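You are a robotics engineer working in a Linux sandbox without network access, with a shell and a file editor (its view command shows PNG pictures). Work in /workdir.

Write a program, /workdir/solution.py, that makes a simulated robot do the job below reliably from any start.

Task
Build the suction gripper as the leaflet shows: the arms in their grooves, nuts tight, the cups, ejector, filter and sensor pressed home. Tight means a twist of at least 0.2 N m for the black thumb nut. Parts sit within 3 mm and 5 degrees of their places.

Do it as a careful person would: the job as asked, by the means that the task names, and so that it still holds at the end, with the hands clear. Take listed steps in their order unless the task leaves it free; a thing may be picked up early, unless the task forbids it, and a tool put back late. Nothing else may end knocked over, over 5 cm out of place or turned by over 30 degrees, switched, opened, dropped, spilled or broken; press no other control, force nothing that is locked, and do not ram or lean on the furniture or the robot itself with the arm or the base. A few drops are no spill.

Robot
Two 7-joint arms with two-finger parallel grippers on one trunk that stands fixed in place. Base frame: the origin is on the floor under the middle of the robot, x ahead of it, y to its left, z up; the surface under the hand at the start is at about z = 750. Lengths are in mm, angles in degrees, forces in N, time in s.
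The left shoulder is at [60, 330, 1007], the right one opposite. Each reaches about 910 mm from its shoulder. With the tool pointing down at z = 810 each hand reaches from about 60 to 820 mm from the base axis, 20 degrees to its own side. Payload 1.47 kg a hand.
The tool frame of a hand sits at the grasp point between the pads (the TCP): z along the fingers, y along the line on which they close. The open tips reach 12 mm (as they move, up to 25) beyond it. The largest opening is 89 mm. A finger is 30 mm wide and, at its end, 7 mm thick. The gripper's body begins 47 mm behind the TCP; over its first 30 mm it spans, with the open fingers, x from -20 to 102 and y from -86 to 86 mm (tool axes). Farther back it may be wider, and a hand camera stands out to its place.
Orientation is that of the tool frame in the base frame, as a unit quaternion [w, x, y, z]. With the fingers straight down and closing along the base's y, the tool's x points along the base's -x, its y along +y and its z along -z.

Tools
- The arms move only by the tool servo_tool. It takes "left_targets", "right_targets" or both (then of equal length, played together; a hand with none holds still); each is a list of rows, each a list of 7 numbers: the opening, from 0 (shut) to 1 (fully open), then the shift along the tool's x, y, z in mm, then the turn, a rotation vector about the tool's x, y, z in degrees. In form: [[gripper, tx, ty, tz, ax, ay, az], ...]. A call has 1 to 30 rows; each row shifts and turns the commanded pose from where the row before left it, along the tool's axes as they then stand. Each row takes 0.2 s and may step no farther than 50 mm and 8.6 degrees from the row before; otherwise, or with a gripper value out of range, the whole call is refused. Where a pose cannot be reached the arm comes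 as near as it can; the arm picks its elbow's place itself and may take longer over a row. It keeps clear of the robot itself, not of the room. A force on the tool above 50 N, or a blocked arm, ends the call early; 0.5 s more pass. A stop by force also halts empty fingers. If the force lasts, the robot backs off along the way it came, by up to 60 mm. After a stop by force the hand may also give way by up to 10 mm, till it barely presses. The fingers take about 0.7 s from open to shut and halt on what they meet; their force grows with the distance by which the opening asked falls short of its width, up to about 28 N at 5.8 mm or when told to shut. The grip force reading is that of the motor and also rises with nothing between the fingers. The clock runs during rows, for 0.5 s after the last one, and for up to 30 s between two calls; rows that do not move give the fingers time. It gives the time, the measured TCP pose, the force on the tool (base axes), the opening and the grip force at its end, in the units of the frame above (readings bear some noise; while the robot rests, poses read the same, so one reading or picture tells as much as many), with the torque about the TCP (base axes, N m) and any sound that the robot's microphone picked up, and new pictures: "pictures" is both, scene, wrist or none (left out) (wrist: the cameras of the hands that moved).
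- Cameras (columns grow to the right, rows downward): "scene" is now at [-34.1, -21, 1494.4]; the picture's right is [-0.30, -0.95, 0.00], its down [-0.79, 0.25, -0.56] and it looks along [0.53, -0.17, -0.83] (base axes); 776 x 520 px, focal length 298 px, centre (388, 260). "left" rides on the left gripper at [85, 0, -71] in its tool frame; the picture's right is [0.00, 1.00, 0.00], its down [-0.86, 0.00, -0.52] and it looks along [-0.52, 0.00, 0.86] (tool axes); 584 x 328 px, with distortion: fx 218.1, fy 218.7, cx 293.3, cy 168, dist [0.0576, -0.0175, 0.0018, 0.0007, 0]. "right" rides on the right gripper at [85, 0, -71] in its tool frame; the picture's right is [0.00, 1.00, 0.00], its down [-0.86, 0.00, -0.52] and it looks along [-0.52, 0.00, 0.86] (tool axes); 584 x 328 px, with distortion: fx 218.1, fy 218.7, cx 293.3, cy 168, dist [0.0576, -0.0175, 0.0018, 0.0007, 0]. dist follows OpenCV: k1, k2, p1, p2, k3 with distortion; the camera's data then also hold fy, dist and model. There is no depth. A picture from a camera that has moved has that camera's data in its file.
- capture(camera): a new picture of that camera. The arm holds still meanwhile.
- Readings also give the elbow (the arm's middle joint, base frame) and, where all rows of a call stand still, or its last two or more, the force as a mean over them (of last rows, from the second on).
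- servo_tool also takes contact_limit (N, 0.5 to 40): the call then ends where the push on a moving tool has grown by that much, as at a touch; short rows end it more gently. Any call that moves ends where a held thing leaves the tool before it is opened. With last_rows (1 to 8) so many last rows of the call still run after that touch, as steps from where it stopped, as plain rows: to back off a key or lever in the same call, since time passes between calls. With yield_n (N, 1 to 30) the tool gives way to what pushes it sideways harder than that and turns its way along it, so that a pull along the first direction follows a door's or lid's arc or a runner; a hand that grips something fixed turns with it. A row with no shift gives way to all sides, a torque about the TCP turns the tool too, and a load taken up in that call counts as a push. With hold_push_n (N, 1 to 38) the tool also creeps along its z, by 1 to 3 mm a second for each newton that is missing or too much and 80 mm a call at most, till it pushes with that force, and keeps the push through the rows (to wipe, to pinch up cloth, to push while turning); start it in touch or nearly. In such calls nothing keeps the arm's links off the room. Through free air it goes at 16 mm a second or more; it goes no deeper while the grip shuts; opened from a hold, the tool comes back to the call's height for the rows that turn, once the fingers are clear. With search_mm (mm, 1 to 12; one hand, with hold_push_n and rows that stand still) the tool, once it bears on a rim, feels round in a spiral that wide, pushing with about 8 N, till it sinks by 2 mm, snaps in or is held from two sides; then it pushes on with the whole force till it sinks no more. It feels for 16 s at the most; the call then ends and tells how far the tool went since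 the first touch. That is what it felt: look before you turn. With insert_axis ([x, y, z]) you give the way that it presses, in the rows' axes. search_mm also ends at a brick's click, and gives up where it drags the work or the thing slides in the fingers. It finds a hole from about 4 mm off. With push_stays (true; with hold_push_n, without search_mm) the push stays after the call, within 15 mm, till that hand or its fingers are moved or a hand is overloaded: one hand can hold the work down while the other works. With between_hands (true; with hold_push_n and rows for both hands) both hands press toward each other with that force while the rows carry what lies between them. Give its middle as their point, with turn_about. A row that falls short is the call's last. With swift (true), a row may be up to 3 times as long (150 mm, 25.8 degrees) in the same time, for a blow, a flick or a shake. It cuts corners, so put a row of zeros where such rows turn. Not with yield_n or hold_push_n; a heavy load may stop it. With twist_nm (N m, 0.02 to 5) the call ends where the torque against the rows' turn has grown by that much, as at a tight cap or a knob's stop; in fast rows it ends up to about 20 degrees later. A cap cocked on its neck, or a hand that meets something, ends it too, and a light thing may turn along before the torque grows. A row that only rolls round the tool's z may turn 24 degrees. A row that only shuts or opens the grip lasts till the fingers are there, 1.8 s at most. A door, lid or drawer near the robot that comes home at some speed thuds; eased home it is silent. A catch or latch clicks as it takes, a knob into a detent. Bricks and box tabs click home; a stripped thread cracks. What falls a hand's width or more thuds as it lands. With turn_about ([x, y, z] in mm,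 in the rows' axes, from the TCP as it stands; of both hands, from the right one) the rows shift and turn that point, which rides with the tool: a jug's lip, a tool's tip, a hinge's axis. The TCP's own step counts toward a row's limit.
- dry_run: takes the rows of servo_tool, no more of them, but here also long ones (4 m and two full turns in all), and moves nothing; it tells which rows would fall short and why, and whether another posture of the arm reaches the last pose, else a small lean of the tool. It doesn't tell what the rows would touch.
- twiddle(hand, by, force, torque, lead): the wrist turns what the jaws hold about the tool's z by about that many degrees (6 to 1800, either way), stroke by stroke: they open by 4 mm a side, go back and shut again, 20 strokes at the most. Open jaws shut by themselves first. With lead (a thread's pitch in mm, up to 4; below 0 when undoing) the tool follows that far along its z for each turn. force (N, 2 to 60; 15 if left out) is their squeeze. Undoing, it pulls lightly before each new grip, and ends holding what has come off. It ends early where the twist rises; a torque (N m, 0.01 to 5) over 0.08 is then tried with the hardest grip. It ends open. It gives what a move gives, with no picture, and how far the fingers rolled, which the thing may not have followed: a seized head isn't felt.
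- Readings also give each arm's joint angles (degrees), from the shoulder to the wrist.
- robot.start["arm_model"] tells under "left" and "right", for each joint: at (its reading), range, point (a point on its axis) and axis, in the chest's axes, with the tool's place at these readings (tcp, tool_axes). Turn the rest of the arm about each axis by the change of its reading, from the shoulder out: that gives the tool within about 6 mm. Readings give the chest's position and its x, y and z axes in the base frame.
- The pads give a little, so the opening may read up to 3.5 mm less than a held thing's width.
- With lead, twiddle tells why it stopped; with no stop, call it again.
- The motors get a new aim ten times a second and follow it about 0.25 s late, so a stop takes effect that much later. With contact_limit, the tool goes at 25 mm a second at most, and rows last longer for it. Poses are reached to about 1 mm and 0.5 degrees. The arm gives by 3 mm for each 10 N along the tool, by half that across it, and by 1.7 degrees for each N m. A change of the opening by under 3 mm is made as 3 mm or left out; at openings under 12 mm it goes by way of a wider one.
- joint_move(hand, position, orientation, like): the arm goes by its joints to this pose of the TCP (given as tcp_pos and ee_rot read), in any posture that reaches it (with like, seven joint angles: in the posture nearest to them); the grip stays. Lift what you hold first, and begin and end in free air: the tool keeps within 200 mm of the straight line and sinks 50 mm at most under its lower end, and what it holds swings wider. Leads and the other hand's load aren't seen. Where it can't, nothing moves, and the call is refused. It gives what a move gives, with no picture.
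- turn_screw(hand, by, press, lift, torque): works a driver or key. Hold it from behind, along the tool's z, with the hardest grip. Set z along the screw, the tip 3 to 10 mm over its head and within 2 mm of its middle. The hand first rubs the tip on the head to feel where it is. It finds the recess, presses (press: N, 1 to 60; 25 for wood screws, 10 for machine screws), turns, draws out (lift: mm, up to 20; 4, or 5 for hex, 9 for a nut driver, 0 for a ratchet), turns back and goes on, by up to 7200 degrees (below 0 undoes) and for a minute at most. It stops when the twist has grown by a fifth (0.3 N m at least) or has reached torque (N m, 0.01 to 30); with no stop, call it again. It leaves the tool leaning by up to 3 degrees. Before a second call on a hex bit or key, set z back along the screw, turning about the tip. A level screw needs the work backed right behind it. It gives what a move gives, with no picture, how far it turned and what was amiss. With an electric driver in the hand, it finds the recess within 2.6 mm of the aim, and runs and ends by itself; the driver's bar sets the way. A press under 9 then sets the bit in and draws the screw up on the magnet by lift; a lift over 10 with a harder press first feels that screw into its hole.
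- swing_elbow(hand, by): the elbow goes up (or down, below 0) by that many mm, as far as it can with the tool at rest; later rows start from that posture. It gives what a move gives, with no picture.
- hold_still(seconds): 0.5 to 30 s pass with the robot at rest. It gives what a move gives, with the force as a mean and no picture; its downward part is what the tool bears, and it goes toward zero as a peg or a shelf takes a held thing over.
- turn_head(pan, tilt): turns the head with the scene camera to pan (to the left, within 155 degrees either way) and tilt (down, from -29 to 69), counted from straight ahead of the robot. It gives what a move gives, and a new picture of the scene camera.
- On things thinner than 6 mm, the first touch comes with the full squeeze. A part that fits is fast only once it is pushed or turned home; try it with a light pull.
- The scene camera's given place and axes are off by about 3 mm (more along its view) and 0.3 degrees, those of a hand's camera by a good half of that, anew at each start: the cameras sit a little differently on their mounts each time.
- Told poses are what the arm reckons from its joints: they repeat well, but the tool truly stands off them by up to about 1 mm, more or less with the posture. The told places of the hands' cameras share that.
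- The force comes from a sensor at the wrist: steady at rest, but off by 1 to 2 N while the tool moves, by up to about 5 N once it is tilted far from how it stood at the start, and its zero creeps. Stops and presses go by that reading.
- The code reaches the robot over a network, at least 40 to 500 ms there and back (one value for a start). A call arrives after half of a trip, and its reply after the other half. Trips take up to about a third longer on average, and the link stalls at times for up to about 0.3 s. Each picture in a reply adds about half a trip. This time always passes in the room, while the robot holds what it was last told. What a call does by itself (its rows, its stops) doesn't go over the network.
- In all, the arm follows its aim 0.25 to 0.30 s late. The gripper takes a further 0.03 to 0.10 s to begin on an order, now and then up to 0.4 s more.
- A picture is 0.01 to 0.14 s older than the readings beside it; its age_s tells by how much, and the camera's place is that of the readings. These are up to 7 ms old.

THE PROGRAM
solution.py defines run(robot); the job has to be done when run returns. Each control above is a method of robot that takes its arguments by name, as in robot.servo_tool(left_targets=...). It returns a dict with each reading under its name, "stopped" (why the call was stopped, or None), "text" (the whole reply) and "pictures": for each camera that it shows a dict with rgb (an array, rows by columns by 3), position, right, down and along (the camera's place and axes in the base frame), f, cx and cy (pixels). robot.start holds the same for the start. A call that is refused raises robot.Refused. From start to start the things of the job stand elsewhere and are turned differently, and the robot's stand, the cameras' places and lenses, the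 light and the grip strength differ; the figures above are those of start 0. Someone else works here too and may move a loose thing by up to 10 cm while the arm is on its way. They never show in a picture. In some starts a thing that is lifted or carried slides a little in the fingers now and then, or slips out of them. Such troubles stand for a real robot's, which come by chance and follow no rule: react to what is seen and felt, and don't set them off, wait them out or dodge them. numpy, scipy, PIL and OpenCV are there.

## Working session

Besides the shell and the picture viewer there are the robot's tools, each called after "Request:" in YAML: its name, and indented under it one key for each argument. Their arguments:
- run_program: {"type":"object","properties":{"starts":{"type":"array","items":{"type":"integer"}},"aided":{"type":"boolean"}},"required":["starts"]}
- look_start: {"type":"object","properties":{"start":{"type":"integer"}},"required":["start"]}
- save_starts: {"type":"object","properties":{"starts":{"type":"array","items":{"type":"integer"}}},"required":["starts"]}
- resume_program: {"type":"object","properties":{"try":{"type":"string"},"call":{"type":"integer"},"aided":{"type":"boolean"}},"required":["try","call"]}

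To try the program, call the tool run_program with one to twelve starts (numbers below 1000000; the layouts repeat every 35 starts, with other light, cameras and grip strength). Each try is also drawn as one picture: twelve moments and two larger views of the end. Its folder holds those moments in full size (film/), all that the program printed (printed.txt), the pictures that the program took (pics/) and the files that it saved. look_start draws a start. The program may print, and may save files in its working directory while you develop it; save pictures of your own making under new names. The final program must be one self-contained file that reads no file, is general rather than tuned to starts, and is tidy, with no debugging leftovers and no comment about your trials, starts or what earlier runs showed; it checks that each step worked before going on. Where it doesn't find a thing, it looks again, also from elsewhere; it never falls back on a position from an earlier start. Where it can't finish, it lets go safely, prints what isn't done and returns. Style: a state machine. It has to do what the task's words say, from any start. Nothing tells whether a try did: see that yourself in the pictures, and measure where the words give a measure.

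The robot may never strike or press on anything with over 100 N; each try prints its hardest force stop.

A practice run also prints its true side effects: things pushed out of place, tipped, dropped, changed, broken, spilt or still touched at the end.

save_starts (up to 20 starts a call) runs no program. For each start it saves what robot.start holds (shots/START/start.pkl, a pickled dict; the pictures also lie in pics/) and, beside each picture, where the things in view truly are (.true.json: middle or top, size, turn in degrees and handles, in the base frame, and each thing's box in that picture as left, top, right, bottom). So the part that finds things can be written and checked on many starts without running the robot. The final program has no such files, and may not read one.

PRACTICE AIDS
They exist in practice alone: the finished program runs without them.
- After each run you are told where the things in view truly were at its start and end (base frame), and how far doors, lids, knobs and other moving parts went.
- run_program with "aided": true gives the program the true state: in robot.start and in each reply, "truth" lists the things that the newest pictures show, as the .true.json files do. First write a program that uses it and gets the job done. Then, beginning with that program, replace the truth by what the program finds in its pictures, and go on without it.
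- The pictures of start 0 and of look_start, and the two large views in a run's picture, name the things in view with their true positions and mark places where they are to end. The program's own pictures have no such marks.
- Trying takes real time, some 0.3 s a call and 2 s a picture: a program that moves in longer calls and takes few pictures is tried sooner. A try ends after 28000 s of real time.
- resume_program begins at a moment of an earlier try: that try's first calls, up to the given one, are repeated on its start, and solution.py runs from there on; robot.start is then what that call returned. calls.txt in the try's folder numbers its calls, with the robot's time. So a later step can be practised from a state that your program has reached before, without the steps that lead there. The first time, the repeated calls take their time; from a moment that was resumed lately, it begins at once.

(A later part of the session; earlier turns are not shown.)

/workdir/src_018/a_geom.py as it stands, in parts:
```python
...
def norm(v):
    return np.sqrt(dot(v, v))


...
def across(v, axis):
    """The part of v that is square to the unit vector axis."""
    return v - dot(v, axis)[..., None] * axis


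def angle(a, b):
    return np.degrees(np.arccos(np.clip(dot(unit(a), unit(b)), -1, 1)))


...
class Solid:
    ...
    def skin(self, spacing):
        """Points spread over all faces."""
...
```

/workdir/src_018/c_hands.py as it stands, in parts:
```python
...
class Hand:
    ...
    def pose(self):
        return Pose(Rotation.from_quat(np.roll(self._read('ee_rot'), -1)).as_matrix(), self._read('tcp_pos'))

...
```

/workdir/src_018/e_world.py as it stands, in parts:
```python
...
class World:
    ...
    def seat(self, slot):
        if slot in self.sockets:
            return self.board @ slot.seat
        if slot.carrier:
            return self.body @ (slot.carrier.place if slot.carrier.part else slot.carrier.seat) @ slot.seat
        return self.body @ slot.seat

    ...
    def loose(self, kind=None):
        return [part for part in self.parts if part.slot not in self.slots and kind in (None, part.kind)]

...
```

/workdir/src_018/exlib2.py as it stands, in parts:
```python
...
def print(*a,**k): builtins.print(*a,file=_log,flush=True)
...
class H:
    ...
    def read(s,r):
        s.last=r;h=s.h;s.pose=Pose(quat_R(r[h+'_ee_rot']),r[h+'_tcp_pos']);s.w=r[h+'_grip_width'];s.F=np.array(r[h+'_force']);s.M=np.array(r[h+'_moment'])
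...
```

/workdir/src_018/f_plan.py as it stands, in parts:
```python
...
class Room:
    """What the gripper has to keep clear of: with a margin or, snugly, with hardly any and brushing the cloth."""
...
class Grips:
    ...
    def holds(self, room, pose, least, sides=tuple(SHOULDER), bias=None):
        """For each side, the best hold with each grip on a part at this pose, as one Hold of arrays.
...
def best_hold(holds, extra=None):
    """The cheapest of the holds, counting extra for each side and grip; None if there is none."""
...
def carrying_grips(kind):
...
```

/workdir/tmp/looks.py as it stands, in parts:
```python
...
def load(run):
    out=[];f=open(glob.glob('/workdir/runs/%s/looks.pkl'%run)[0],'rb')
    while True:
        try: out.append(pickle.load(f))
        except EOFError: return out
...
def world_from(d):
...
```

```bash
cd /workdir; cat src/g_job.py
```

```text
# ---------------------------------------------------------------- the job

class Job:
    """The state machine. Each state is a method that gives the next state."""
    FIRST_STATION = vec(490, 170, 1100), vec(580, 190, 750)
    STATIONS = np.array([((-290, 150, 290), (-220, 170, 0)), ((-90, 390, 280), (-50, 340, 0)),
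                         ((120, 300, 290), (50, 250, 0)), ((90, 50, 300), (20, 50, 0))], float)
    SPOTS = vec((0, 0), (1.6, 0), (-1.6, 0), (0, 1.4), (0, -1.4), (3.2, 0), (-3.2, 0),
                (1.8, 1.5), (-1.8, -1.5), (-1.8, 1.5), (1.8, -1.5))
    MOST_TOURS, MOST_TRIES, MOST_MISHAPS = 10, 16, 40
    TWIST, PUSH = 0.3, 32

    def __init__(self, robot):
        self.link, self.world = Link(robot), World()
        self.hands = {side: Hand(self.link, side) for side in SHOULDER}
        self.pilot = Pilot(self.world, self.hands)
        self.random = np.random.default_rng(0)
        self.count = collections.Counter()
        self.hand = self.hands['left']
        self.slot = self.route = self.hold = self.stop = None
        self.part = self.held = None        # the part in work and, while it is held, its pose in the tool's frame
        self.grasped = None                 # that pose as the grasp has left it
        self.hint = None                    # where a part has gone missing
        self.failed = []                    # (side, tool pose) of holds that haven't worked

    def run(self):
        state = self.survey
        while state:
            try:
                state = state()
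            except (Mishap, ArithmeticError, ValueError, IndexError) as mishap:
                print(f'{mishap}.')
                state = self.recover if self.may_try('mishaps', self.MOST_MISHAPS) else self.finish

    def may_try(self, what, most):
        self.count[what] += 1
        return self.count[what] <= most

    # ------------------------------------------------------------ looking

    def look(self):
        picture = self.link.call('capture', camera=self.hand.side)['pictures'][self.hand.side]
        view = View(self.hand, picture)
        if self.held:
            self.part.pose = view.tool @ self.held
        if self.world.board:
            view.balance(self.world.things())
        return view

    def look_from(self, eye, target):
        """A list of the view from eye toward target; it is empty if the hand in work can't get there."""
        along = unit(target - eye)
        right, rolls = unit(across(Y, along)), np.arange(0, 360, 15)
        tools = Pose(np.stack([right, np.cross(along, right), along], -1) @ spin(2, rolls), eye) @ CAMERA_MOUNT.inverse()
        joints, costs = best_posture(self.hand.side, tools)
        clear = (Room(self.world, []).gaps(tools, FULL_OPENING, False, 20) > 20) & (angle(tools.axis, -Z) < 62)
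        costs = np.where(clear, costs + 2 * np.sin(np.radians(rolls)) ** 2, np.inf)
        for best in np.argsort(costs)[:min(3, np.isfinite(costs).sum())]:
            with contextlib.suppress(NoWay):
                self.pilot.travel(self.hand, tools[best], joints[best])
                self.hand.set_opening(FULL_OPENING)
                return [self.look()]
        return []

    def look_around(self, point, out, up, bearings):
        """Views of a point from several sides, by the hand on its side."""
        self.hand = self.hands['left' if point[1] > 0 else 'right']
        back = bearing(SHOULDER[self.hand.side] - point)
        return [view for turned_by in bearings
                for view in self.look_from(point + up * Z + out * heading(back + turned_by), point)]

    def look_closely(self, slot):
        """Two close views of a slot, about square to each other; the first is taken from here if that will do."""
        point = self.world.seat(slot)(slot.kind.solid.middle)
        eye = (self.hand.pose @ CAMERA_MOUNT).inverse()(point)
        if norm(eye) > 220 or angle(eye, Z) > 30:
            return self.look_around(point, 85, 145, (-45, 45)) or self.look_around(point, 85, 200, (0,))
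        views = [self.look()]
        for turned_by in 90, -90, 60, -60:
            if len(views) < 2:
                views += self.look_from(point + 145 * Z + 85 * heading(bearing(views[0].camera.pos - point) + turned_by), point)
        return views

    def tour(self):
        """Views of the whole bench by both hands; each tour stands a little elsewhere than the one before."""
        views, stray = [], 40 * min(self.count['tours'] - 1, 1.5)
        for self.hand in sorted(self.hands.values(), key=lambda hand: hand is not self.hand):
            def visit(station, frame):
                eye, target = frame(station * self.pilot.outward(self.hand))
                shift = stray * self.random.normal(size=3) * (1, 1, 0.3)
                views.extend(self.look_from(eye + shift, target + across(shift, Z) * self.random.uniform(-1, 1.5)))

            visit(np.array(self.FIRST_STATION), Pose())
            if self.world.board or self.world.find_board(views):
                for station in self.STATIONS:
                    visit(station, self.world.board)
        return views

    def see_held(self, view):
        """Looks how the part has shifted and turned in the fingers since the grasp. The camera can't tell a shift
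        along its line of sight, so a shift that it sees is put down mostly to the part's weight."""
        kind, tool = self.part.kind, view.tool
        if kind.is_arm and abs(self.grasped.rot[1, 0]) > 0.5:
            return      # held by a nipple, the arm swivels freely, and it comes level as it is set down
        grasped = squeezed(kind, self.grasped, view.width)
        plain, down = unit(np.cross(Y, grasped(kind.solid.middle) - self.hand.camera.pos)), across(-tool.rot[2], Y)
        slide = unit(plain + 5 * dot(plain, down) * down)
        moves = scipy.linalg.block_diag([slide, Y, np.cross(slide, Y)], np.eye(3))
        pivots = np.arange(-30, 31, 6) if kind.is_arm else np.arange(-12, 13, 6)
        rolls, pinched = [0], (TIP - 6) * Z
        if kind.is_cup:             # the pads squash it
            tool = tool @ Pose(np.diag([1, min(1, (view.width + 1) / np.ptp(grasped(kind.solid.skin(1.5))[:, 1])), 1]))
        if kind is ORANGE_CUP:      # they meet only its rim, on which it can roll as well
            rolls, pinched = np.arange(-24, 25, 6), grasped(kind.solid.high[2] * Z)
        fit = Fit([(kind.solid, Pose())], tool @ grasped, (1.2, 0.3, 0.2, 0.7 + rolls[-1] / 12, pivots[-1] / 8, 0.7),
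                  frame=tool @ Pose(pos=pinched), moves=moves)
        seen, _ = self.world.trace(self.part, [view], fit, grid((0, -3.5, 3.5), [0], [0], rolls, pivots, [0]))
        self.held = tool.inverse() @ seen
        self.part.pose = view.tool @ self.held
        if norm(turn_of(grasped.rot.T @ self.held.rot)) > 8:
            self.grasped = self.held

    def see_slot(self, slot, views):
        """Corrects where the body, or the board, and the slot's arm are."""
        if slot in self.world.sockets:
            self.world.follow_board(views)
        elif not self.world.follow_body(views):
            self.world.body_lost = True
            raise Mishap('the body is not where it was')
        if slot.carrier:
            self.world.follow_arm(slot.carrier, views)

    # ------------------------------------------------------------ moving

    def bias(self, side, tools):
        """The added cost of holds like those that have failed, and of those far from where the hand is."""
        def likeness_to(pose, shift, twist):
            turned_by = np.degrees(np.arccos(np.clip((np.einsum('nij,ij->n', tools.rot, pose.rot) - 1) / 2, -1, 1)))
            return np.exp(-(norm(tools.pos - pose.pos) / shift) ** 2 - (turned_by / twist) ** 2)

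        cost = sum(6 * likeness_to(pose, 12, 25) for failed_side, pose in self.failed if failed_side == side)
        return cost + (2.5 - 2.5 * likeness_to(self.hand.pose, 400, 30) if side == self.hand.side else 3)

    def come_over(self, hold):
        self.hold, self.hand = hold, self.hands[hold.side]
        self.pilot.travel(self.hand, hold.hover, hold.joints)
        self.hand.set_opening(hold.opening)

    def reach_down(self, hold):
        """Takes the open hand from over a hold down to it."""
        hand, out = self.hand, way_out(hold.tool)
        hand.go(hold.hover, hold.opening)
        for off, stride in (10, 5), (0, 1.5):
            if hand.move(hold.tool.shifted(off * out), stride=stride, contact_limit=4)['stopped']:
                left = dot(hand.pose.pos - hold.tool.pos, out)
                if left > 2.5:
                    raise Mishap(f'the fingers met something {left:.0f} mm short of the {self.part.kind.name}')
                hand.move(hand.aim.shifted(out))
                break

    def lower(self, by, force):
        """Lowers the hand gently; tells whether it met something."""
        return bool(self.hand.move(self.hand.aim.shifted(-by * Z), stride=1.5, contact_limit=force)['stopped'])

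    def withdraw(self, opening=None):
        """Takes the hand up and away from what it has worked on."""
        hand = self.hand
        if opening is not None:
            hand.set_opening(opening)
        for by, stride in (15, 3), (HOVER - 15, 5):
            if hand.move(hand.aim.shifted(by * way_out(hand.aim)), stride=stride, contact_limit=10)['stopped']:
                raise Mishap(f'the {hand.side} hand was held back')

    def check_held(self):
        if self.hand.width < 6:
            raise Mishap(f'the {self.part.kind.name} is not in the fingers')

    def height_over(self, seat):
        self.check_held()
        return (self.hand.pose @ self.held).pos[2] - seat.pos[2]

    def line_up(self, seat, height):
        """Moves the part from where it was just seen to stand square over a seat; tells how far off it was."""
        pose = self.part.pose
        if self.part.kind.is_arm:
            rot = seat.rot @ spin(2, 180 * (dot(seat.rot[:, 0], pose.rot[:, 0]) < 0)) @ pose.rot.T
        else:
            rot = turn_between(pose.axis, seat.axis)
        shift = seat.pos + height * Z - pose.pos
        if self.hand.move(self.hand.aim.turned(rot, pose.pos).shifted(shift), stride=5, contact_limit=5)['stopped']:
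            self.check_held()
            raise Mishap(f'the {self.part.kind.name} met something over its place')
        return norm(across(shift, Z)) + norm(turn_of(rot)) / 4

    def bear(self, zero, push):
        """Sets how hard the hand pushes down, and yields sideways. zero is the force's reading in free air."""
        hand = self.hand
        return hand.move(hand.aim.shifted(hand.compliance @ (hand.force - zero - push * Z)), stride=0.8)

    def ease_off(self, zero):
        for _ in range(3):
            if norm(self.hand.force - zero) > 2:
                self.bear(zero, 0)

    def press(self, zero, travel):
        """Pushes down harder by steps till something snaps home, then eases off; tells whether the push got firm."""
        hand, snaps, start, stopped = self.hand, self.link.snaps, self.hand.pose.pos, False
        while True:
            push, gone = max((hand.force - zero)[2], 0), hand.pose.pos - start
            if stopped or self.link.snaps > snaps or push > self.PUSH or -gone[2] > travel:
                break
            step = hand.compliance @ (hand.force - zero - (push + 5) * Z) - Z - across(gone, Z) / 2
            stopped = hand.move(hand.aim.shifted(step), stride=0.8)['stopped']
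        self.ease_off(zero)
        return push > self.PUSH - 4

    def is_caught(self):
        """Whether something holds the part against small moves to both sides."""
        hand, middle, line, ends = self.hand, self.hand.aim, unit(across(self.hand.aim.rot[:, 1], Z)), []
        for by in 2, -2:
            hand.move(middle.shifted(by * line), stride=1)
            ends.append(dot(hand.force + hand.pose.pos, line))
        hand.move(middle, stride=1)
        return ends[1] > ends[0]

    def is_fast(self, zero):
        """Whether the part stays against a light pull."""
        self.hand.move(self.hand.aim.shifted(self.hand.compliance @ (6 * Z)), stride=1)
        pull = (zero - self.hand.force)[2]
        self.ease_off(zero)
        return pull > 3

    def slide_on(self, slot):
        """Lowers an arm over its stud, feeling round if it sticks."""
        hand, seat = self.hand, self.world.seat(slot)
        self.lower(self.height_over(seat) + 1.5, 6)
        if self.height_over(seat) > 3:
            hand.servo([[0] * 7] * 3, hold_push_n=10, search_mm=5, insert_axis=(hand.pose.rot.T @ -Z).tolist())
            hand.aim = hand.pose
        return self.height_over(seat) < slot.entry / 2

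    def probe(self, slot, zero):
        """Lowers the part where it is and leans on it; tells whether it has found its stud, nipple or hole."""
        seat = self.world.seat(slot)
        if not self.lower(self.height_over(seat) - slot.slack + 5, 2.5):
            raise Mishap(f'the {self.part.kind.name} met nothing at its place')
        touched = self.height_over(seat)
        if touched < slot.entry - 4:
            return True
        for push in (4, 7, 9) if slot.snaps else (3, 5):
            self.bear(zero, push)
            if touched - self.height_over(seat) > 1.3:
                return True
        return False

    def feel_in(self, slot, zero):
        """Probes at spots round the place, the nearest first, and then takes the part as deep as it will go.
        Tells whether it stays there."""
        hand, seat, snaps = self.hand, self.world.seat(slot), self.link.snaps
        over, line = hand.aim, unit(across(hand.aim.rot[:, 1], Z))
        for number, spot in enumerate(self.SPOTS):
            if number:
                hand.move(hand.aim.shifted((over.pos[2] - hand.aim.pos[2]) * Z), stride=3)
                hand.move(over.shifted(spot @ [np.cross(Z, line), line]), stride=3)
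            if self.probe(slot, zero):
                break
        else:
            return False
        if slot.snaps:
            self.press(zero, slot.entry + 2)
        else:
            self.ease_off(zero)
            self.lower(max(self.height_over(seat) - slot.slack, 0) + 2, 3)
        if self.link.snaps > snaps:
            return True
        return self.is_fast(zero) if self.part.kind.is_cup else self.height_over(seat) < slot.entry - 2.8 and self.is_caught()

    def straighten(self, slot):
        """Turns a cup that the fingers hold on its nipple till it stands upright."""
        for _ in range(3):
            views = [self.look()]
            self.see_slot(slot, views)
            if not self.world.follow_part(slot, views) or self.world.astray(slot) or self.world.misfit(slot)[1] < 1.5:
                return
            pose = slot.part.pose
            upright = self.hand.aim.turned(turn_between(pose.axis, self.world.seat(slot).axis), pose.pos + 5 * Z)
            self.hand.move(upright, stride=1, contact_limit=8)

    def leave(self, pose, slot=None):
        """Notes that the part is no longer carried."""
        self.held, self.part.views = None, []
        self.world.put(self.part, pose, slot)

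    # ------------------------------------------------------------ states

    def survey(self):
        """Finds the board, the body and the parts."""
        if not self.may_try('tours', self.MOST_TOURS):
            return self.finish
        views = self.tour()
        if not views or not self.world.map_bench(views):
            self.world.board = None
            return self.survey
        self.world.detect(views)
        return self.choose

    def search(self):
        """Looks for what has gone missing: first near where it was, then all over."""
        world, slot, hint, self.hint = self.world, self.slot, self.hint, None
        if slot.tried and not slot.part and world.missing(slot.kind) and not world.body_lost:
            views = self.look_closely(slot)
            self.see_slot(slot, views)
            world.find_seated(slot, views)
            if slot.part:
                return self.choose
        if hint is not None:
            views = self.look_around(vec(*hint[:2], world.board.pos[2]), 105, 260, (-70, 70))
        elif self.may_try('tours', self.MOST_TOURS):
            views = self.tour()
        else:
            return self.finish
        if views:
            world.body_lost = not (world.follow_body(views) or hint is None and world.find_body(views)) and world.body_lost
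            world.weed(views)
            world.detect(views, True, max(self.count['tours'] - 3, 0))
        self.count['searches'] += hint is None
        return self.choose

    def choose(self):
        """Picks the next thing to do for the first slot that isn't done."""
        world = self.world
        self.slot = slot = next((slot for slot in world.slots if not slot.done), None)
        if not slot:
            return self.inspect
        unseen = any(map(world.missing, KINDS)) and self.count['searches'] < 1
        if world.body_lost or not slot.part and (unseen or not world.loose(slot.kind)):
            return self.search
        if not self.may_try(slot, self.MOST_TRIES):
            return self.finish
        if slot.part:
            return self.verify if slot.kind.is_arm else self.fasten
        for self.part in errands(world, slot):
            self.route = Route(world, self.part, slot, self.bias)
            self.hold = self.route.pick()
            if self.hold:
                self.count['approaches'] = 0
                return self.approach
        print(f'There is no way to take the {slot.kind.name} where it lies.')
        for part in world.loose(slot.kind):
            world.given_up.append(part)
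            world.forget(part)
        return self.search

    def approach(self):
        """Goes over the part and looks at it from close by."""
        self.come_over(self.hold)
        view, before = self.look(), self.part.middle
        if not self.world.refresh(self.part, view):
            print(f'The {self.part.kind.name} is not where it was.')
            self.world.given_up.append(self.part)
            return self.miss_part(self.part.middle)
        hold = self.hold = self.route.pick()
        if not hold or not self.may_try('approaches', 4):
            return self.choose
        near = norm(hold.hover.pos - view.tool.pos) < 25 and norm(turn_of(view.tool.rot.T @ hold.tool.rot)) < 25
        steady = norm(self.part.middle - before) < 8 or self.count['approaches'] > 2
        return self.grasp if near and steady and hold.side == self.hand.side else self.approach

    def miss_part(self, hint):
        self.world.forget(self.part)
        self.held, self.hint, self.count['searches'] = None, hint, 0
        return self.search

    def grasp(self):
        """Takes the part and lifts it."""
        hand, hold = self.hand, self.hold
        self.reach_down(hold)
        hand.set_opening(0)
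        self.held = self.grasped = Pose(pos=(hand.pose.inverse() @ hold.tool).pos * (1, 0, 1)) @ hold.grip.inverse()
        self.count['troubles with this grip'] = 0
        self.check_held()
        self.world.put(self.part, self.part.pose)
        self.withdraw()
        self.check_held()
        return self.carry

    def carry(self):
        """Looks how the part sits in the fingers, and takes it over its next stop."""
        self.check_held()
        self.see_held(self.look())
        found = self.route.leads_on and self.route.place(self.hand.side, self.held.inverse())
        if not found:
            return self.lay_down
        self.stop, self.hold = found
        self.slot.tried |= self.stop.slot is self.slot
        clear = 27 + (self.stop.slot.entry if self.stop.slot else 0)
        self.pilot.travel(self.hand, self.hold.tool.shifted(clear * Z), self.hold.joints, self.part)
        self.check_held()
        return self.mount if self.stop.slot else self.set_down

    def set_down(self):
        """Leaves the part at a free spot."""
        self.see_held(self.look())
        self.line_up(self.stop.pose, 6)
        self.lower(6.5, 3)
        self.check_held()
        self.leave(self.stop.rest)
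        self.withdraw(self.hold.opening)
        return self.choose

    def lay_down(self):
        """Leaves the part at a free spot, tilted just as it is held."""
        hand, spot, yaws = self.hand, self.route.free_spot(), np.arange(-150, 181, 30)
        pose = hand.pose @ self.held
        under = vec(*pose(self.part.kind.solid.middle)[:2], pose(self.part.kind.solid.skin(5))[:, 2].min())
        tools = Pose(spin(2, yaws), spot + 60 * Z) @ hand.pose.shifted(-under)
        joints, costs = best_posture(hand.side, tools, -60)
        best = (costs + abs(yaws) / 30).argmin()
        self.part.pose = pose
        self.pilot.travel(hand, tools[best], joints[best], self.part)
        return self.let_go

    def let_go(self):
        """Lowers the part on to whatever is under it and leaves it there."""
        if self.hand.width > 6:
            self.lower(np.clip(self.hand.pose.pos[2] - TABLE_TOP, 0, 300), 3)
        then = self.miss_part(self.hand.pose.pos)
        self.withdraw(self.hold.opening)
        return then

    def mount(self):
        """Lines the part up over its slot."""
        slot, grasped = self.stop.slot, self.grasped
        for number, height in enumerate((12, 4, 4, 4, 4)):
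            view = self.look()
            self.check_held()
            self.see_slot(slot, [view])
            self.see_held(view)
            if self.grasped is not grasped:
                raise Mishap(f'the {self.part.kind.name} has turned in the fingers')
            if self.line_up(self.world.seat(slot), slot.entry + height) < 1 and number > 1:
                break
        return self.insert

    def insert(self):
        """Puts the part in, and lets it go once it is felt to stay."""
        slot, kind, snaps = self.stop.slot, self.part.kind, self.link.snaps
        if not (self.slide_on(slot) if kind.is_arm else self.feel_in(slot, self.hand.force)):
            raise Mishap(f'the {kind.name} did not go in')
        fast = kind.is_cup or self.link.snaps > snaps
        self.leave(self.world.seat(slot).shifted((not fast) * slot.slack * Z), slot)
        slot.fast = fast
        if kind.is_cup:
            self.straighten(slot)
        self.withdraw(self.hold.opening)
        return self.verify if slot is self.slot else self.choose

    def verify(self):
        """Looks at the part in its slot."""
        slot, world, self.part = self.slot, self.world, self.slot.part
        views = self.look_closely(slot)
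        self.see_slot(slot, views)
        if not world.follow_part(slot, views):
            print(f'The {slot.name} is not in its place.')
            return self.miss_part(world.seat(slot).pos)
        leeway = min(self.count[slot, 'checks'] / 3, 1)
        self.count[slot, 'checks'] += 1
        slot.done = (slot.fast or slot.kind.is_arm) and world.sits_well(slot, 2.3 + leeway / 2, 3 + 1.5 * leeway)
        if slot.done:
            print(f'The {slot.name} is in place.')
            self.failed = []
        elif world.astray(slot) or slot.kind.is_arm:
            world.put(slot.part, slot.part.pose)
        return self.choose

    def fasten(self):
        """Turns a nut tight, presses a fitting home with the fingertips, or a cup by a new grip on it."""
        slot, kind, self.part = self.slot, self.slot.kind, self.slot.part
        grips = turning_grips() if kind is NUT else seating_grips(kind) if kind.is_cup else pressing_grips(kind)
        for _ in range(2):
            upright = self.world.seat(slot).shifted(self.world.misfit(slot)[0][2] * Z)
            hold = best_hold(grips.holds(Room(self.world, [self.part]), upright, 1, bias=self.bias))
            if not hold:
                raise Mishap(f'the {slot.name} is out of reach')
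            self.come_over(hold)
            self.see_slot(slot, [self.look()])
        self.reach_down(hold)
        zero, snaps = self.hand.force, self.link.snaps
        if kind is NUT:
            slot.fast = self.tighten()
        elif kind.is_cup:
            self.hand.set_opening(0)
            if not (slot.fast and self.world.sits_well(slot, 2.3, 14)):
                slot.fast = self.press(zero, slot.entry + 4) or self.link.snaps > snaps
            self.straighten(slot)
            self.hand.set_opening(hold.opening)
        else:
            self.lower(14, 3)
            slot.fast = self.press(zero, slot.entry + 2) or self.link.snaps > snaps
        self.withdraw()
        return self.verify

    def tighten(self):
        hand = self.hand
        for _ in range(4):
            reply = self.link.call('twiddle', hand=hand.side, by=1800, lead=1, torque=self.TWIST)
            hand.aim, hand.opening = hand.pose, hand.width
            if reply['stopped']:
                return 'torque' in reply['stopped']
        return False

    def inspect(self):
        """Looks over the whole gripper once more, and closely at what seems amiss."""
        world = self.world
        if self.may_try('inspections', 4):
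            views = [view for y in (70, -70) for view in self.look_around(world.body(vec(0, y, 95)), 130, 170, (-60, 60))]
            world.follow_body(views)
            for self.slot in world.slots:
                chosen = world.best_views(views, self.slot.part.middle, 3)
                if chosen and not (world.follow_part(self.slot, chosen) and world.sits_well(self.slot, 3, 5)):
                    return self.verify
        return self.finish

    def recover(self):
        """Gets the hand clear after a mishap. A part that is still held gets a second try, and then a new grip."""
        hand = self.hand
        if self.hold:
            self.failed.append((self.hold.side, self.hold.tool))
        hand.aim = hand.pose
        if not self.held:
            self.withdraw(max(hand.opening, self.hold.opening if self.hold else 0))
            return self.choose if self.world.leaflet else self.survey
        if hand.width < 6 or not self.may_try('troubles with this grip', 3):
            return self.let_go
        self.withdraw()
        return self.lay_down if self.world.body_lost or self.count['troubles with this grip'] > 1 else self.carry

    def finish(self):
        """Lets go of what is still held, takes the hands clear and tells what isn't done."""
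        for step in [self.lay_down, self.let_go] if self.held else []:
            with contextlib.suppress(Mishap):
                step()
        for hand in self.hands.values():
            with contextlib.suppress(Mishap):
                self.pilot.park(hand)
        undone = [slot.name for slot in self.world.slots if not slot.done]
        print('Not done: ' + ', '.join(undone) + '.' if undone else 'The gripper is built.')


def run(robot):
    Job(robot).run()
```

```bash
cd /workdir; head -30 runs/018_start24/log.txt | cut -c1-220; ls runs/018_start24/state_* | head; cat tmp/off.py; cat tmp/looks.py; cat src/z_debug.py
```

```text
SURVEY  t=0 real=0 cpu=0 call=0
  #1 joint r  T3.6 p [ 299.6 -560.4 1080.3] F [0.2 0.1 0.4] w 88.8 
  #2 joint l  T5.5 p [482.2 166.5 990.1] F [ 0.2  0.1 -0.2] w 88.8 
  #3 look 0
  #4 joint l  T2.0 p [340.   26.1 937.9] F [ 0.4  0.4 -0.2] w 88.8 
  #5 look 1
  #6 joint l  T2.1 p [533.5 232.4 969.9] F [ 0.3  0.4 -0.4] w 88.8 
  #7 joint l  T1.0 p [533.9 232.2 934.8] F [ 0.   0.4 -0.2] w 88.8 
  #8 look 2
  #9 joint l  T2.5 p [701.4 160.5 956.5] F [ 0.   0.  -0.1] w 88.8 
  #10 look 3
  #11 joint l  T2.4 p [672.6 -61.9 963.9] F [ 0.   0.2 -0.1] w 88.8 
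  #12 look 4
  #13 joint l  T3.4 p [ 299.8  559.9 1080. ] F [ 0.2 -0.1  0. ] w 88.8 
  #14 joint r  T2.9 p [ 481.6 -166.3  989.8] F [-0.2  0.8  0.1] w 88.8 
  #15 look 5
  #16 joint r  T5.7 p [ 391.2 -310.1  952.6] F [ 0.  -0.7 -0.1] w 88.8 
  #17 look 6
  #18 joint r  T2.5 p [ 529.1 -494.1  931.1] F [-0.4  0.5 -0.3] w 88.8 
  #19 look 7
  #20 joint r  T2.3 p [ 701.3 -404.4  956.8] F [-0.4  0.3  0.1] w 88.8 
  #21 look 8
  #22 joint r  T2.6 p [ 671.1 -173.6  964.3] F [-0.1  0.1  0. ] w 88.8 
  #23 look 9
      detect missing [] (24.5s)
CHOOSE  t=38 real=181 cpu=30 call=23
      pick long arm [654.7  76.1 788.2] -> left arm stages 1: left c16.2 lean 1 alpha 0 roll 1 open 42 at [679.7  76.1 797.2] (0.4s)
APPROACH  t=38 real=191 cpu=33 call=23
  #24 joint r  T32.4 p [ 300.6 -559.6 1079.7] F [-0.1 -0.2  0. ] w 88.8 
  #25 joint l  T2.4 p [679.   75.5 851.5] F [ 0.1  0.2 -0.3] w 88.8 
runs/018_start24/state_123.pkl
runs/018_start24/state_153.pkl
runs/018_start24/state_183.pkl
runs/018_start24/state_201.pkl
runs/018_start24/state_23.pkl
runs/018_start24/state_236.pkl
runs/018_start24/state_255.pkl
runs/018_start24/state_289.pkl
runs/018_start24/state_308.pkl
runs/018_start24/state_344.pkl
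# offline helpers: exec(open('tmp/off.py').read())
import sys,pickle,glob,time,os
sys.path.insert(0,'/workdir/tmp');import build
exec(compile(build.source(build.ALL),'/workdir/tmp/all.py','exec'));open('/workdir/tmp/all.py','w').write(build.source(build.ALL))
np.set_printoptions(precision=2,suppress=True,linewidth=180)
BODIES=pickle.load(open('/workdir/tmp/bodies.pkl','rb'));TRUTH0=pickle.load(open('/workdir/tmp/truth0.pkl','rb'))
NAMES='OTHER TABLE BOARD SILVER STEEL BRASS BLACK PLATE BLOCK BLUE ORANGE RED GREEN WHITE YELLOW FINGER PAPER CLOTH HOLE GREY'.split()
KIND_OF={'long silver arm':LONG_ARM,'short black arm':SHORT_ARM,'black thumb nut':NUT,'blue bellows cup':BLUE_CUP,'orange flat cup':ORANGE_CUP,'red ejector':EJECTOR,'white filter':FILTER,'green vacuum sensor':SENSOR}
class FakeHand:
    def __init__(s,side): s.side=side;s.camera=CAMERA_MOUNT;s.width=88.8;s.tint=np.zeros(3)
def load_shots(f):
    H={h:FakeHand(h) for h in SHOULDER};out=[]
    for s in pickle.load(open(f,'rb')):
        h=H[s['side']];h.width=s['width'];v=View(h,s['picture']);v.tag=s['tag'];v.truth=s['truth'];out.append(v)
    return int(f.split('start')[1].split('/')[0].split('_')[0]),H,out
def tile(ims,cols):
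    H=max(i.shape[0] for i in ims);W=max(i.shape[1] for i in ims)
    ims=[cv2.copyMakeBorder(i,0,H-i.shape[0],0,W-i.shape[1],cv2.BORDER_CONSTANT) for i in ims]
    while len(ims)%cols: ims.append(np.zeros_like(ims[0]))
    return np.vstack([np.hstack(ims[i:i+cols]) for i in range(0,len(ims),cols)])
def overlay(v,things,zoom=1,around=None,col=(0,0,255)):
    im=cv2.resize(np.ascontiguousarray(v.rgb[...,::-1]),None,fx=zoom,fy=zoom,interpolation=cv2.INTER_CUBIC);P=Patch(v,things)
    for s,p in things:
        pts,_=s.edges(p.inverse()(v.camera.pos));uv,d=v.project(p(pts));ok=v.frames(uv)&(d>5)
        ok&=cv2.dilate(np.minimum(P.depth,1e4),np.ones((2,2)))[np.clip(uv[:,1].round().astype(int),0,327),np.clip(uv[:,0].round().astype(int),0,583)]>d-2
        for a in uv[ok]: cv2.circle(im,tuple(np.round(((a+.5)*zoom-.5)*4).astype(int)),2,col,-1,cv2.LINE_AA,2)
    if around is not None:
        uv,_=v.project(around);lo=np.clip(uv.min(0),0,v.size-2).astype(int)*zoom;hi=np.clip(uv.max(0),2,v.size).astype(int)*zoom;im=im[lo[1]:hi[1],lo[0]:hi[0]]
    return im
def load_world(f,which='gt'):
    s,H,V=load_shots(f);d=pickle.load(open(f.replace('shots',which),'rb'));W=World()
    W.board,W.body,W.leaflet=Pose(*d['board']),Pose(*d['body']),Pose(*d['leaflet'])
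    for h in H: H[h].camera=Pose(*d['cams'][h])
    W.parts=[Part(KINDS[k],Pose(r,p)) for k,r,p in d['parts']]
    W.lay_out()
    for v in V: v.balance(W.things())
    return s,H,V,W
# exec after off.py: load(run) -> list of dicts; build(d) -> (W, view, part, held)
def load(run):
    out=[];f=open(glob.glob('/workdir/runs/%s/looks.pkl'%run)[0],'rb')
    while True:
        try: out.append(pickle.load(f))
        except EOFError: return out
_laid={}
def world_from(d):
    w=World();sl=w.slots+w.sockets;w.board,w.body,w.leaflet=[d[k] and Pose(*d[k]) for k in('board','body','leaflet')]
    if w.leaflet:
        key=tuple(w.leaflet.pos)
        if key not in _laid: w.lay_out();_laid.clear();_laid[key]=(w.floor,w.bench,w.firm_bench,w.cloths)
        w.floor,w.bench,w.firm_bench,w.cloths=_laid[key]
    for k,p,s in d['parts']: w.parts.append(Part(KINDS[k],Pose(*p)));w.put(w.parts[-1],Pose(*p),None if s is None else sl[s])
    for s,f in zip(sl,d['flags']): s.fast,s.done=f
    return w
def view_from(d,w,cams=None):
    h=FakeHand(d['side']);h.width=d['width'];c=(cams or d['cams'])[d['side']];h.camera,h.tint=Pose(*c[0]),c[1]
    pic=dict(d['picture']);pic['rgb']=cv2.imdecode(pic['rgb'],1);v=View(h,pic)
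    if w.board: v.balance(w.things())
    return v
def show(run,numbers,zoom=3,size=45,plain=True,cols=4,out='/workdir/tmp/o.png',at=None):
    L=load(run);ims=[]
    for n in numbers:
        d=L[n];w=world_from(d);v=view_from(d,w)
        c=vec(*at) if at is not None else w.parts[d['part']].middle if d['part'] is not None else None
        around=None if c is None or not size else c+grid(*[(-size,size)]*3)
        if plain: ims.append(overlay(v,[],zoom,around))
        ims.append(overlay(v,w.things([SURROUNDINGS]),zoom,around));cv2.putText(ims[-1],'%d %s'%(n,d['state']),(3,14),0,.5,(0,255,0))
    cv2.imwrite(out,tile(ims,cols))

# ======== debugging wrapper (not part of the final program)
import sys,os,pickle,time,builtins,traceback
np.set_printoptions(precision=1,suppress=True,linewidth=200)
OPT=eval(open('/workdir/tmp/opt.txt').read())
_log=open('log.txt','w');_looks=open('looks.pkl','wb');_t0=time.time();JOB=None;NCALL=[0];NLOOK=[0];TRUTH=[None]
def log(*a): builtins.print(*a,file=_log,flush=True)
def print(*a): log('PRINT',*a,traceback.format_exc() if sys.exception() and not isinstance(sys.exception(),Mishap) else '');builtins.print(*a) if 'in place' not in a[0] else 0
KIND_OF={'long silver arm':LONG_ARM,'short black arm':SHORT_ARM,'black thumb nut':NUT,'blue bellows cup':BLUE_CUP,'orange flat cup':ORANGE_CUP,'red ejector':EJECTOR,'white filter':FILTER,'green vacuum sensor':SENSOR}
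_call=Link.call
def _logged(self,name,**k):
    NCALL[0]+=1;t=self.reply['time_s']
    if t>OPT.get('sim_limit',3300) or time.time()-_t0>OPT.get('real_limit',6600): raise TimeoutError('debug limit')
    if name=='twiddle' and OPT.get('notwiddle'): NCALL[0]-=1;return dict(stopped='torque')
    r=_call(self,name,**k)
    if name=='capture': TRUTH[0]=r.get('truth');_logged.pic=r['pictures'][k['camera']];return r
    side=k.get('hand') or ('left' if 'left_targets' in k else 'right');rows=k.get(side+'_targets')
    txt=[l for l in r['text'].split('\n') if not any(l.startswith(p) for p in('left','right','time_s','chest','head','truth','stopped:'))]
    txt=' | '.join(txt).replace('the force on the tool changed by as much as was asked; the commanded pose now lies on the row\'s line, as far along as the tool got','TOUCH').replace('; the commanded pose is now the measured one','')[:200]
    log('  #%d'%NCALL[0],name[:5],side[0],'' if rows is None else 'n%d d%s'%(len(rows),JOB.hands[side].aim.rot@np.sum(rows,0)[1:4]),'T%.1f'%(r['time_s']-t),'p',np.array(r[side+'_tcp_pos']),'F',np.array(r[side+'_force']),'w',r[side+'_grip_width'],txt)
    return r
Link.call=_logged
def _p(p): return None if p is None else (np.array(p.rot),np.array(p.pos))
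def _state(j):
    w=j.world;sl=w.slots+w.sockets
    return dict(board=_p(w.board),body=_p(w.body),leaflet=_p(w.leaflet),parts=[(KINDS.index(p.kind),_p(p.pose),sl.index(p.slot) if p.slot else None) for p in w.parts],
      flags=[(s.fast,s.done) for s in sl],part=w.parts.index(j.part) if j.part in w.parts else None,held=_p(j.held),side=j.hand.side,width=j.hand.width,cams={s:(_p(h.camera),h.tint) for s,h in j.hands.items()},
      slot=sl.index(j.slot) if j.slot else None,stop=sl.index(j.stop.slot) if j.stop and j.stop.slot else None,state=j.now,call=NCALL[0],truth=TRUTH[0])
_look=Job.look
def _look2(self):
    v=_look(self);d=_state(self);pic=dict(_logged.pic);pic['rgb']=cv2.imencode('.png',np.ascontiguousarray(pic['rgb']))[1];d['picture']=pic
    pickle.dump(d,_looks);_looks.flush();log('  #%d look %d'%(NCALL[0],NLOOK[0]));NLOOK[0]+=1;return v
Job.look=_look2
def vs_truth(part,pose=None):
    pose=pose or part.pose;m=pose(part.kind.solid.middle);T=[t for t in TRUTH[0] or [] if KIND_OF.get(t['name']) is part.kind and 'centre' in t]
    s='est %s tilt %.1f yaw %.1f'%(m,angle(pose.axis,Z),guess_of(part.kind,pose)[3])
    if T: t=min(T,key=lambda t:norm(m-t['centre']));s+=' | true err %s tilt %s yaw %s'%(m-t['centre'],t['tilt'],t['yaw'])
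    return s
def _wrap(cls,name,after):
    f=getattr(cls,name)
    def g(self,*a,**k):
        t=time.process_time();r=f(self,*a,**k);s=after(self,r,*a,**k)
        if s: log('     ',name,s,'(%.1fs)'%(time.process_time()-t))
        return r
    setattr(cls,name,g)
def _hold(h): return 'none' if not h else '%s c%.1f lean %.0f alpha %.0f roll %.0f open %.0f at %s'%(h.side,h.cost,angle(h.tool.axis,-Z),angle(h.grip.axis,-Z),90-angle(h.tool.rot[:,1],Z),h.opening,h.tool.pos)
_wrap(World,'trace',lambda w,r,part,*a,**k:'%s q%.1f %s'%(part.kind.name,r[1],vs_truth(part,r[0])))
_wrap(World,'refresh',lambda w,r,part,v:'%s %s %s'%(part.kind.name,r,vs_truth(part)))
_wrap(World,'follow_body',lambda w,r,v:'%s %s yaw %.2f'%(r,w.body.pos,bearing(w.body.rot[:,0])))
_wrap(World,'follow_arm',lambda w,r,s,v:'%s %.1f'%(s.place.pos-s.seat.pos,bearing(s.place.rot[:,0])))
_wrap(World,'detect',lambda w,r,*a:'missing %s'%[(k.name,w.missing(k)) for k in KINDS if w.missing(k)])
_wrap(World,'follow_part',lambda w,r,s,v:'%s %s %.1f'%(s.name,*w.misfit(s)))
_wrap(Route,'pick',lambda s,r:'%s %s -> %s stages %d: %s'%(s.part.kind.name,s.part.middle,s.slot and s.slot.name,s.stages,_hold(r)))
_wrap(Route,'place',lambda s,r,*a:'none' if not r else '%s tilt %.0f %s'%(r[0].slot and r[0].slot.name,angle(r[0].pose.axis,Z),_hold(r[1])))
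_wrap(Job,'line_up',lambda s,r,*a:'off %.2f'%r)
def _named(name):
    f=getattr(Job,name)
    def g(self):
        self.now=name;log('%s  t=%.0f real=%.0f cpu=%.0f call=%d'%(name.upper(),self.link.reply['time_s'],time.time()-_t0,time.process_time(),NCALL[0]))
        if name=='choose': pickle.dump(_state(self),open('state_%d.pkl'%NCALL[0],'wb'))
        if name=='choose' and OPT.get('until') and self.world.slots[OPT['until']-1].done: return self.finish
        r=f(self)
        if name=='verify' and OPT.get('notwiddle') and self.slot.kind is NUT and self.slot.fast: self.slot.done=True
        return r
    setattr(Job,name,g)
for _n in 'survey search choose approach grasp carry set_down lay_down let_go mount insert verify fasten inspect recover finish'.split(): _named(_n)
def _restore(j,d):
    w=j.world;sl=w.slots+w.sockets;w.board,w.body,w.leaflet=[Pose(*d[k]) for k in('board','body','leaflet')];w.lay_out()
    for k,p,s in d['parts']: w.parts.append(Part(KINDS[k],Pose(*p)));w.put(w.parts[-1],Pose(*p),None if s is None else sl[s])
    for s,f in zip(sl,d['flags']): s.fast,s.done=f;s.tried=bool(s.part)
    for s,h in j.hands.items(): h.camera,h.tint=Pose(*d['cams'][s][0]),d['cams'][s][1]
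    j.hand=j.hands[d['side']];j.count['tours']=1
def run(robot):
    global JOB
    JOB=Job(robot);JOB.now='start'
    if OPT.get('resume'):
        _restore(JOB,pickle.load(open(OPT['resume'],'rb')));Job.survey=Job.choose
        for h in JOB.hands.values(): h.opening=h.width
    try: JOB.run()
    except Exception: log(traceback.format_exc());builtins.print(traceback.format_exc()[-600:])
    log('END t=%.0f real=%.0f cpu=%.0f'%(JOB.link.reply['time_s'],time.time()-_t0,time.process_time()))
```

```bash
cd /workdir; cat > tmp/t30.py <<'E'
exec(open('tmp/off.py').read());exec(open('tmp/looks.py').read())
for n in (23,):
    w=world_from(pickle.load(open('runs/018_start24/state_%d.pkl'%n,'rb')))
    print('body',w.body.pos)
    for part in w.loose():
        last = max(number for number, slot in enumerate(w.slots) if slot.kind is part.kind)
        ghosts = [(slot.kind.solid, w.seat(slot)) for slot in w.slots[:last] if not slot.part]
        d=min((norm(across(pose(solid.skin(5)) - part.middle, Z)).min() for solid, pose in ghosts), default=999)
        s='%-14s %s tilt %.0f d %.0f'%(part.kind.name,part.middle,angle(part.pose.axis,Z),d)
        if d<110:
            now, later = (best_hold(carrying_grips(part.kind).holds(Room(w, w.loose(), things), part.pose, 2.2)) for things in ([], ghosts))
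            s+=' now %s later %s'%tuple(h and (h.side,round(h.cost,1),round(angle(h.tool.axis,-Z))) for h in (now,later))
            real=best_hold(carrying_grips(part.kind).holds(Room(w,[part]),part.pose,2.2))
            s+=' real %s'%(real and round(real.cost,1))
        print(s)
E
python tmp/t30.py; grep -n "pick blue\|^CHOOSE\|PRINT" runs/018_start24/log.txt | head -40 | cut -c1-200
```

```text
body [ 639.57 -119.6   757.6 ]
blue cup       [ 789.4  -489.15  765.61] tilt 0 d 252
blue cup       [ 801.97 -345.69  765.58] tilt 0 d 127
blue cup       [738.83 -20.04 773.28] tilt 0 d 9 now ('right', np.float64(1.3), 15) later None real 1.3
blue cup       [ 595.75 -484.18  774.05] tilt 1 d 242
orange cup     [ 652.97 -470.53  770.37] tilt 0 d 226
orange cup     [ 584.02 -358.    770.49] tilt 0 d 113
ejector        [ 738.5  -269.34  766.66] tilt 90 d 28 now ('right', np.float64(2.5), 0) later None real 2.5
sensor         [ 469.91 -440.68  769.71] tilt 90 d 213
long arm       [685.92 233.08 781.3 ] tilt 1 d 231
long arm       [654.66  76.09 788.24] tilt 1 d 74 now ('left', np.float64(2.0), 1) later ('left', np.float64(7.0), 16) real 2.4
short arm      [740.32 130.26 783.39] tilt 7 d 128
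thumb nut      [ 463.68 -136.68  767.88] tilt 0 d 114
thumb nut      [332.58  -0.76 759.73] tilt 0 d 217
thumb nut      [458.2  178.42 767.37] tilt 1 d 198
filter         [ 380.95 -363.13  760.58] tilt 88 d 208
26:CHOOSE  t=38 real=181 cpu=30 call=23
78:PRINT The left arm is in place. 
79:CHOOSE  t=108 real=292 cpu=36 call=51
80:      pick blue cup [738.8 -20.  773.3] -> far cup of the left arm stages 0: none (0.2s)
112:CHOOSE  t=149 real=355 cpu=45 call=71
113:      pick blue cup [738.8 -20.  773.3] -> far cup of the left arm stages 0: none (0.2s)
144:CHOOSE  t=183 real=412 cpu=51 call=90
145:      pick blue cup [738.8 -20.  773.3] -> far cup of the left arm stages 0: none (0.2s)
208:PRINT The right arm is in place. 
209:CHOOSE  t=229 real=493 cpu=55 call=123
210:      pick blue cup [738.8 -20.  773.3] -> far cup of the left arm stages 0: none (0.2s)
267:PRINT The middle arm is in place. 
268:CHOOSE  t=275 real=575 cpu=61 call=153
269:      pick blue cup [738.8 -20.  773.3] -> far cup of the left arm stages 0: none (0.2s)
323:CHOOSE  t=315 real=646 cpu=65 call=183
349:PRINT The left nut is in place. 
350:CHOOSE  t=494 real=1007 cpu=66 call=201
351:      pick blue cup [738.8 -20.  773.3] -> far cup of the left arm stages 0: none (0.2s)
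413:CHOOSE  t=542 real=1088 cpu=70 call=236
440:PRINT The right nut is in place. 
441:CHOOSE  t=719 real=1432 cpu=71 call=255
442:      pick blue cup [738.8 -20.  773.3] -> far cup of the left arm stages 0: none (0.2s)
503:CHOOSE  t=763 real=1511 cpu=75 call=289
530:PRINT The middle nut is in place. 
531:CHOOSE  t=941 real=1876 cpu=76 call=308
532:      pick blue cup [738.8 -20.  773.3] -> far cup of the left arm stages 0: none (0.2s)
533:      pick blue cup [738.8 -20.  773.3] -> far cup of the left arm stages 0: none (0.2s)
534:      pick blue cup [ 802.  -345.7  765.6] -> far cup of the left arm stages 1: right c7.7 lean 15 alpha 15 roll 0 open 52 at [ 797.1 -345.5  786.9] (0.6s)
541:      pick blue cup [ 802.5 -345.4  765.6] -> far cup of the left arm stages 1: right c5.6 lean 15 alpha 15 roll 0 open 52 at [ 797.7 -344.7  786.9] (0.2s)
601:PRINT The far cup of the left arm is in place. 
602:CHOOSE  t=992 real=1987 cpu=80 call=344
603:      pick blue cup [738.8 -20.  773.3] -> near cup of the left arm stages 0: none (0.2s)
604:      pick blue cup [ 595.8 -484.2  774.1] -> near cup of the left arm stages 1: right c8.8 lean 16 alpha 15 roll -0 open 52 at [ 598.5 -479.8  795.4] (0.8s)
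611:      pick blue cup [ 595.7 -484.2  773.8] -> near cup of the left arm stages 1: right c7.2 lean 16 alpha 15 roll -1 open 52 at [ 596.5 -483.2  798.3] (0.3s)
671:PRINT The near cup of the left arm is in place. 
672:CHOOSE  t=1042 real=2093 cpu=83 call=380
673:      pick blue cup [738.8 -20.  773.3] -> far cup of the right arm stages 0: none (0.2s)
674:      pick blue cup [ 789.4 -489.1  765.6] -> far cup of the right arm stages 1: right c8.3 lean 15 alpha 15 roll -0 open 52 at [ 784.7 -487.9  787. ] (0.6s)
681:      pick blue cup [ 789.5 -489.7  765.6] -> far cup of the right arm stages 1: right c5.9 lean 15 alpha 15 roll 0 open 52 at [ 784.7 -488.8  786.9] (0.2s)
746:PRINT The far cup of the right arm is in place. 
```

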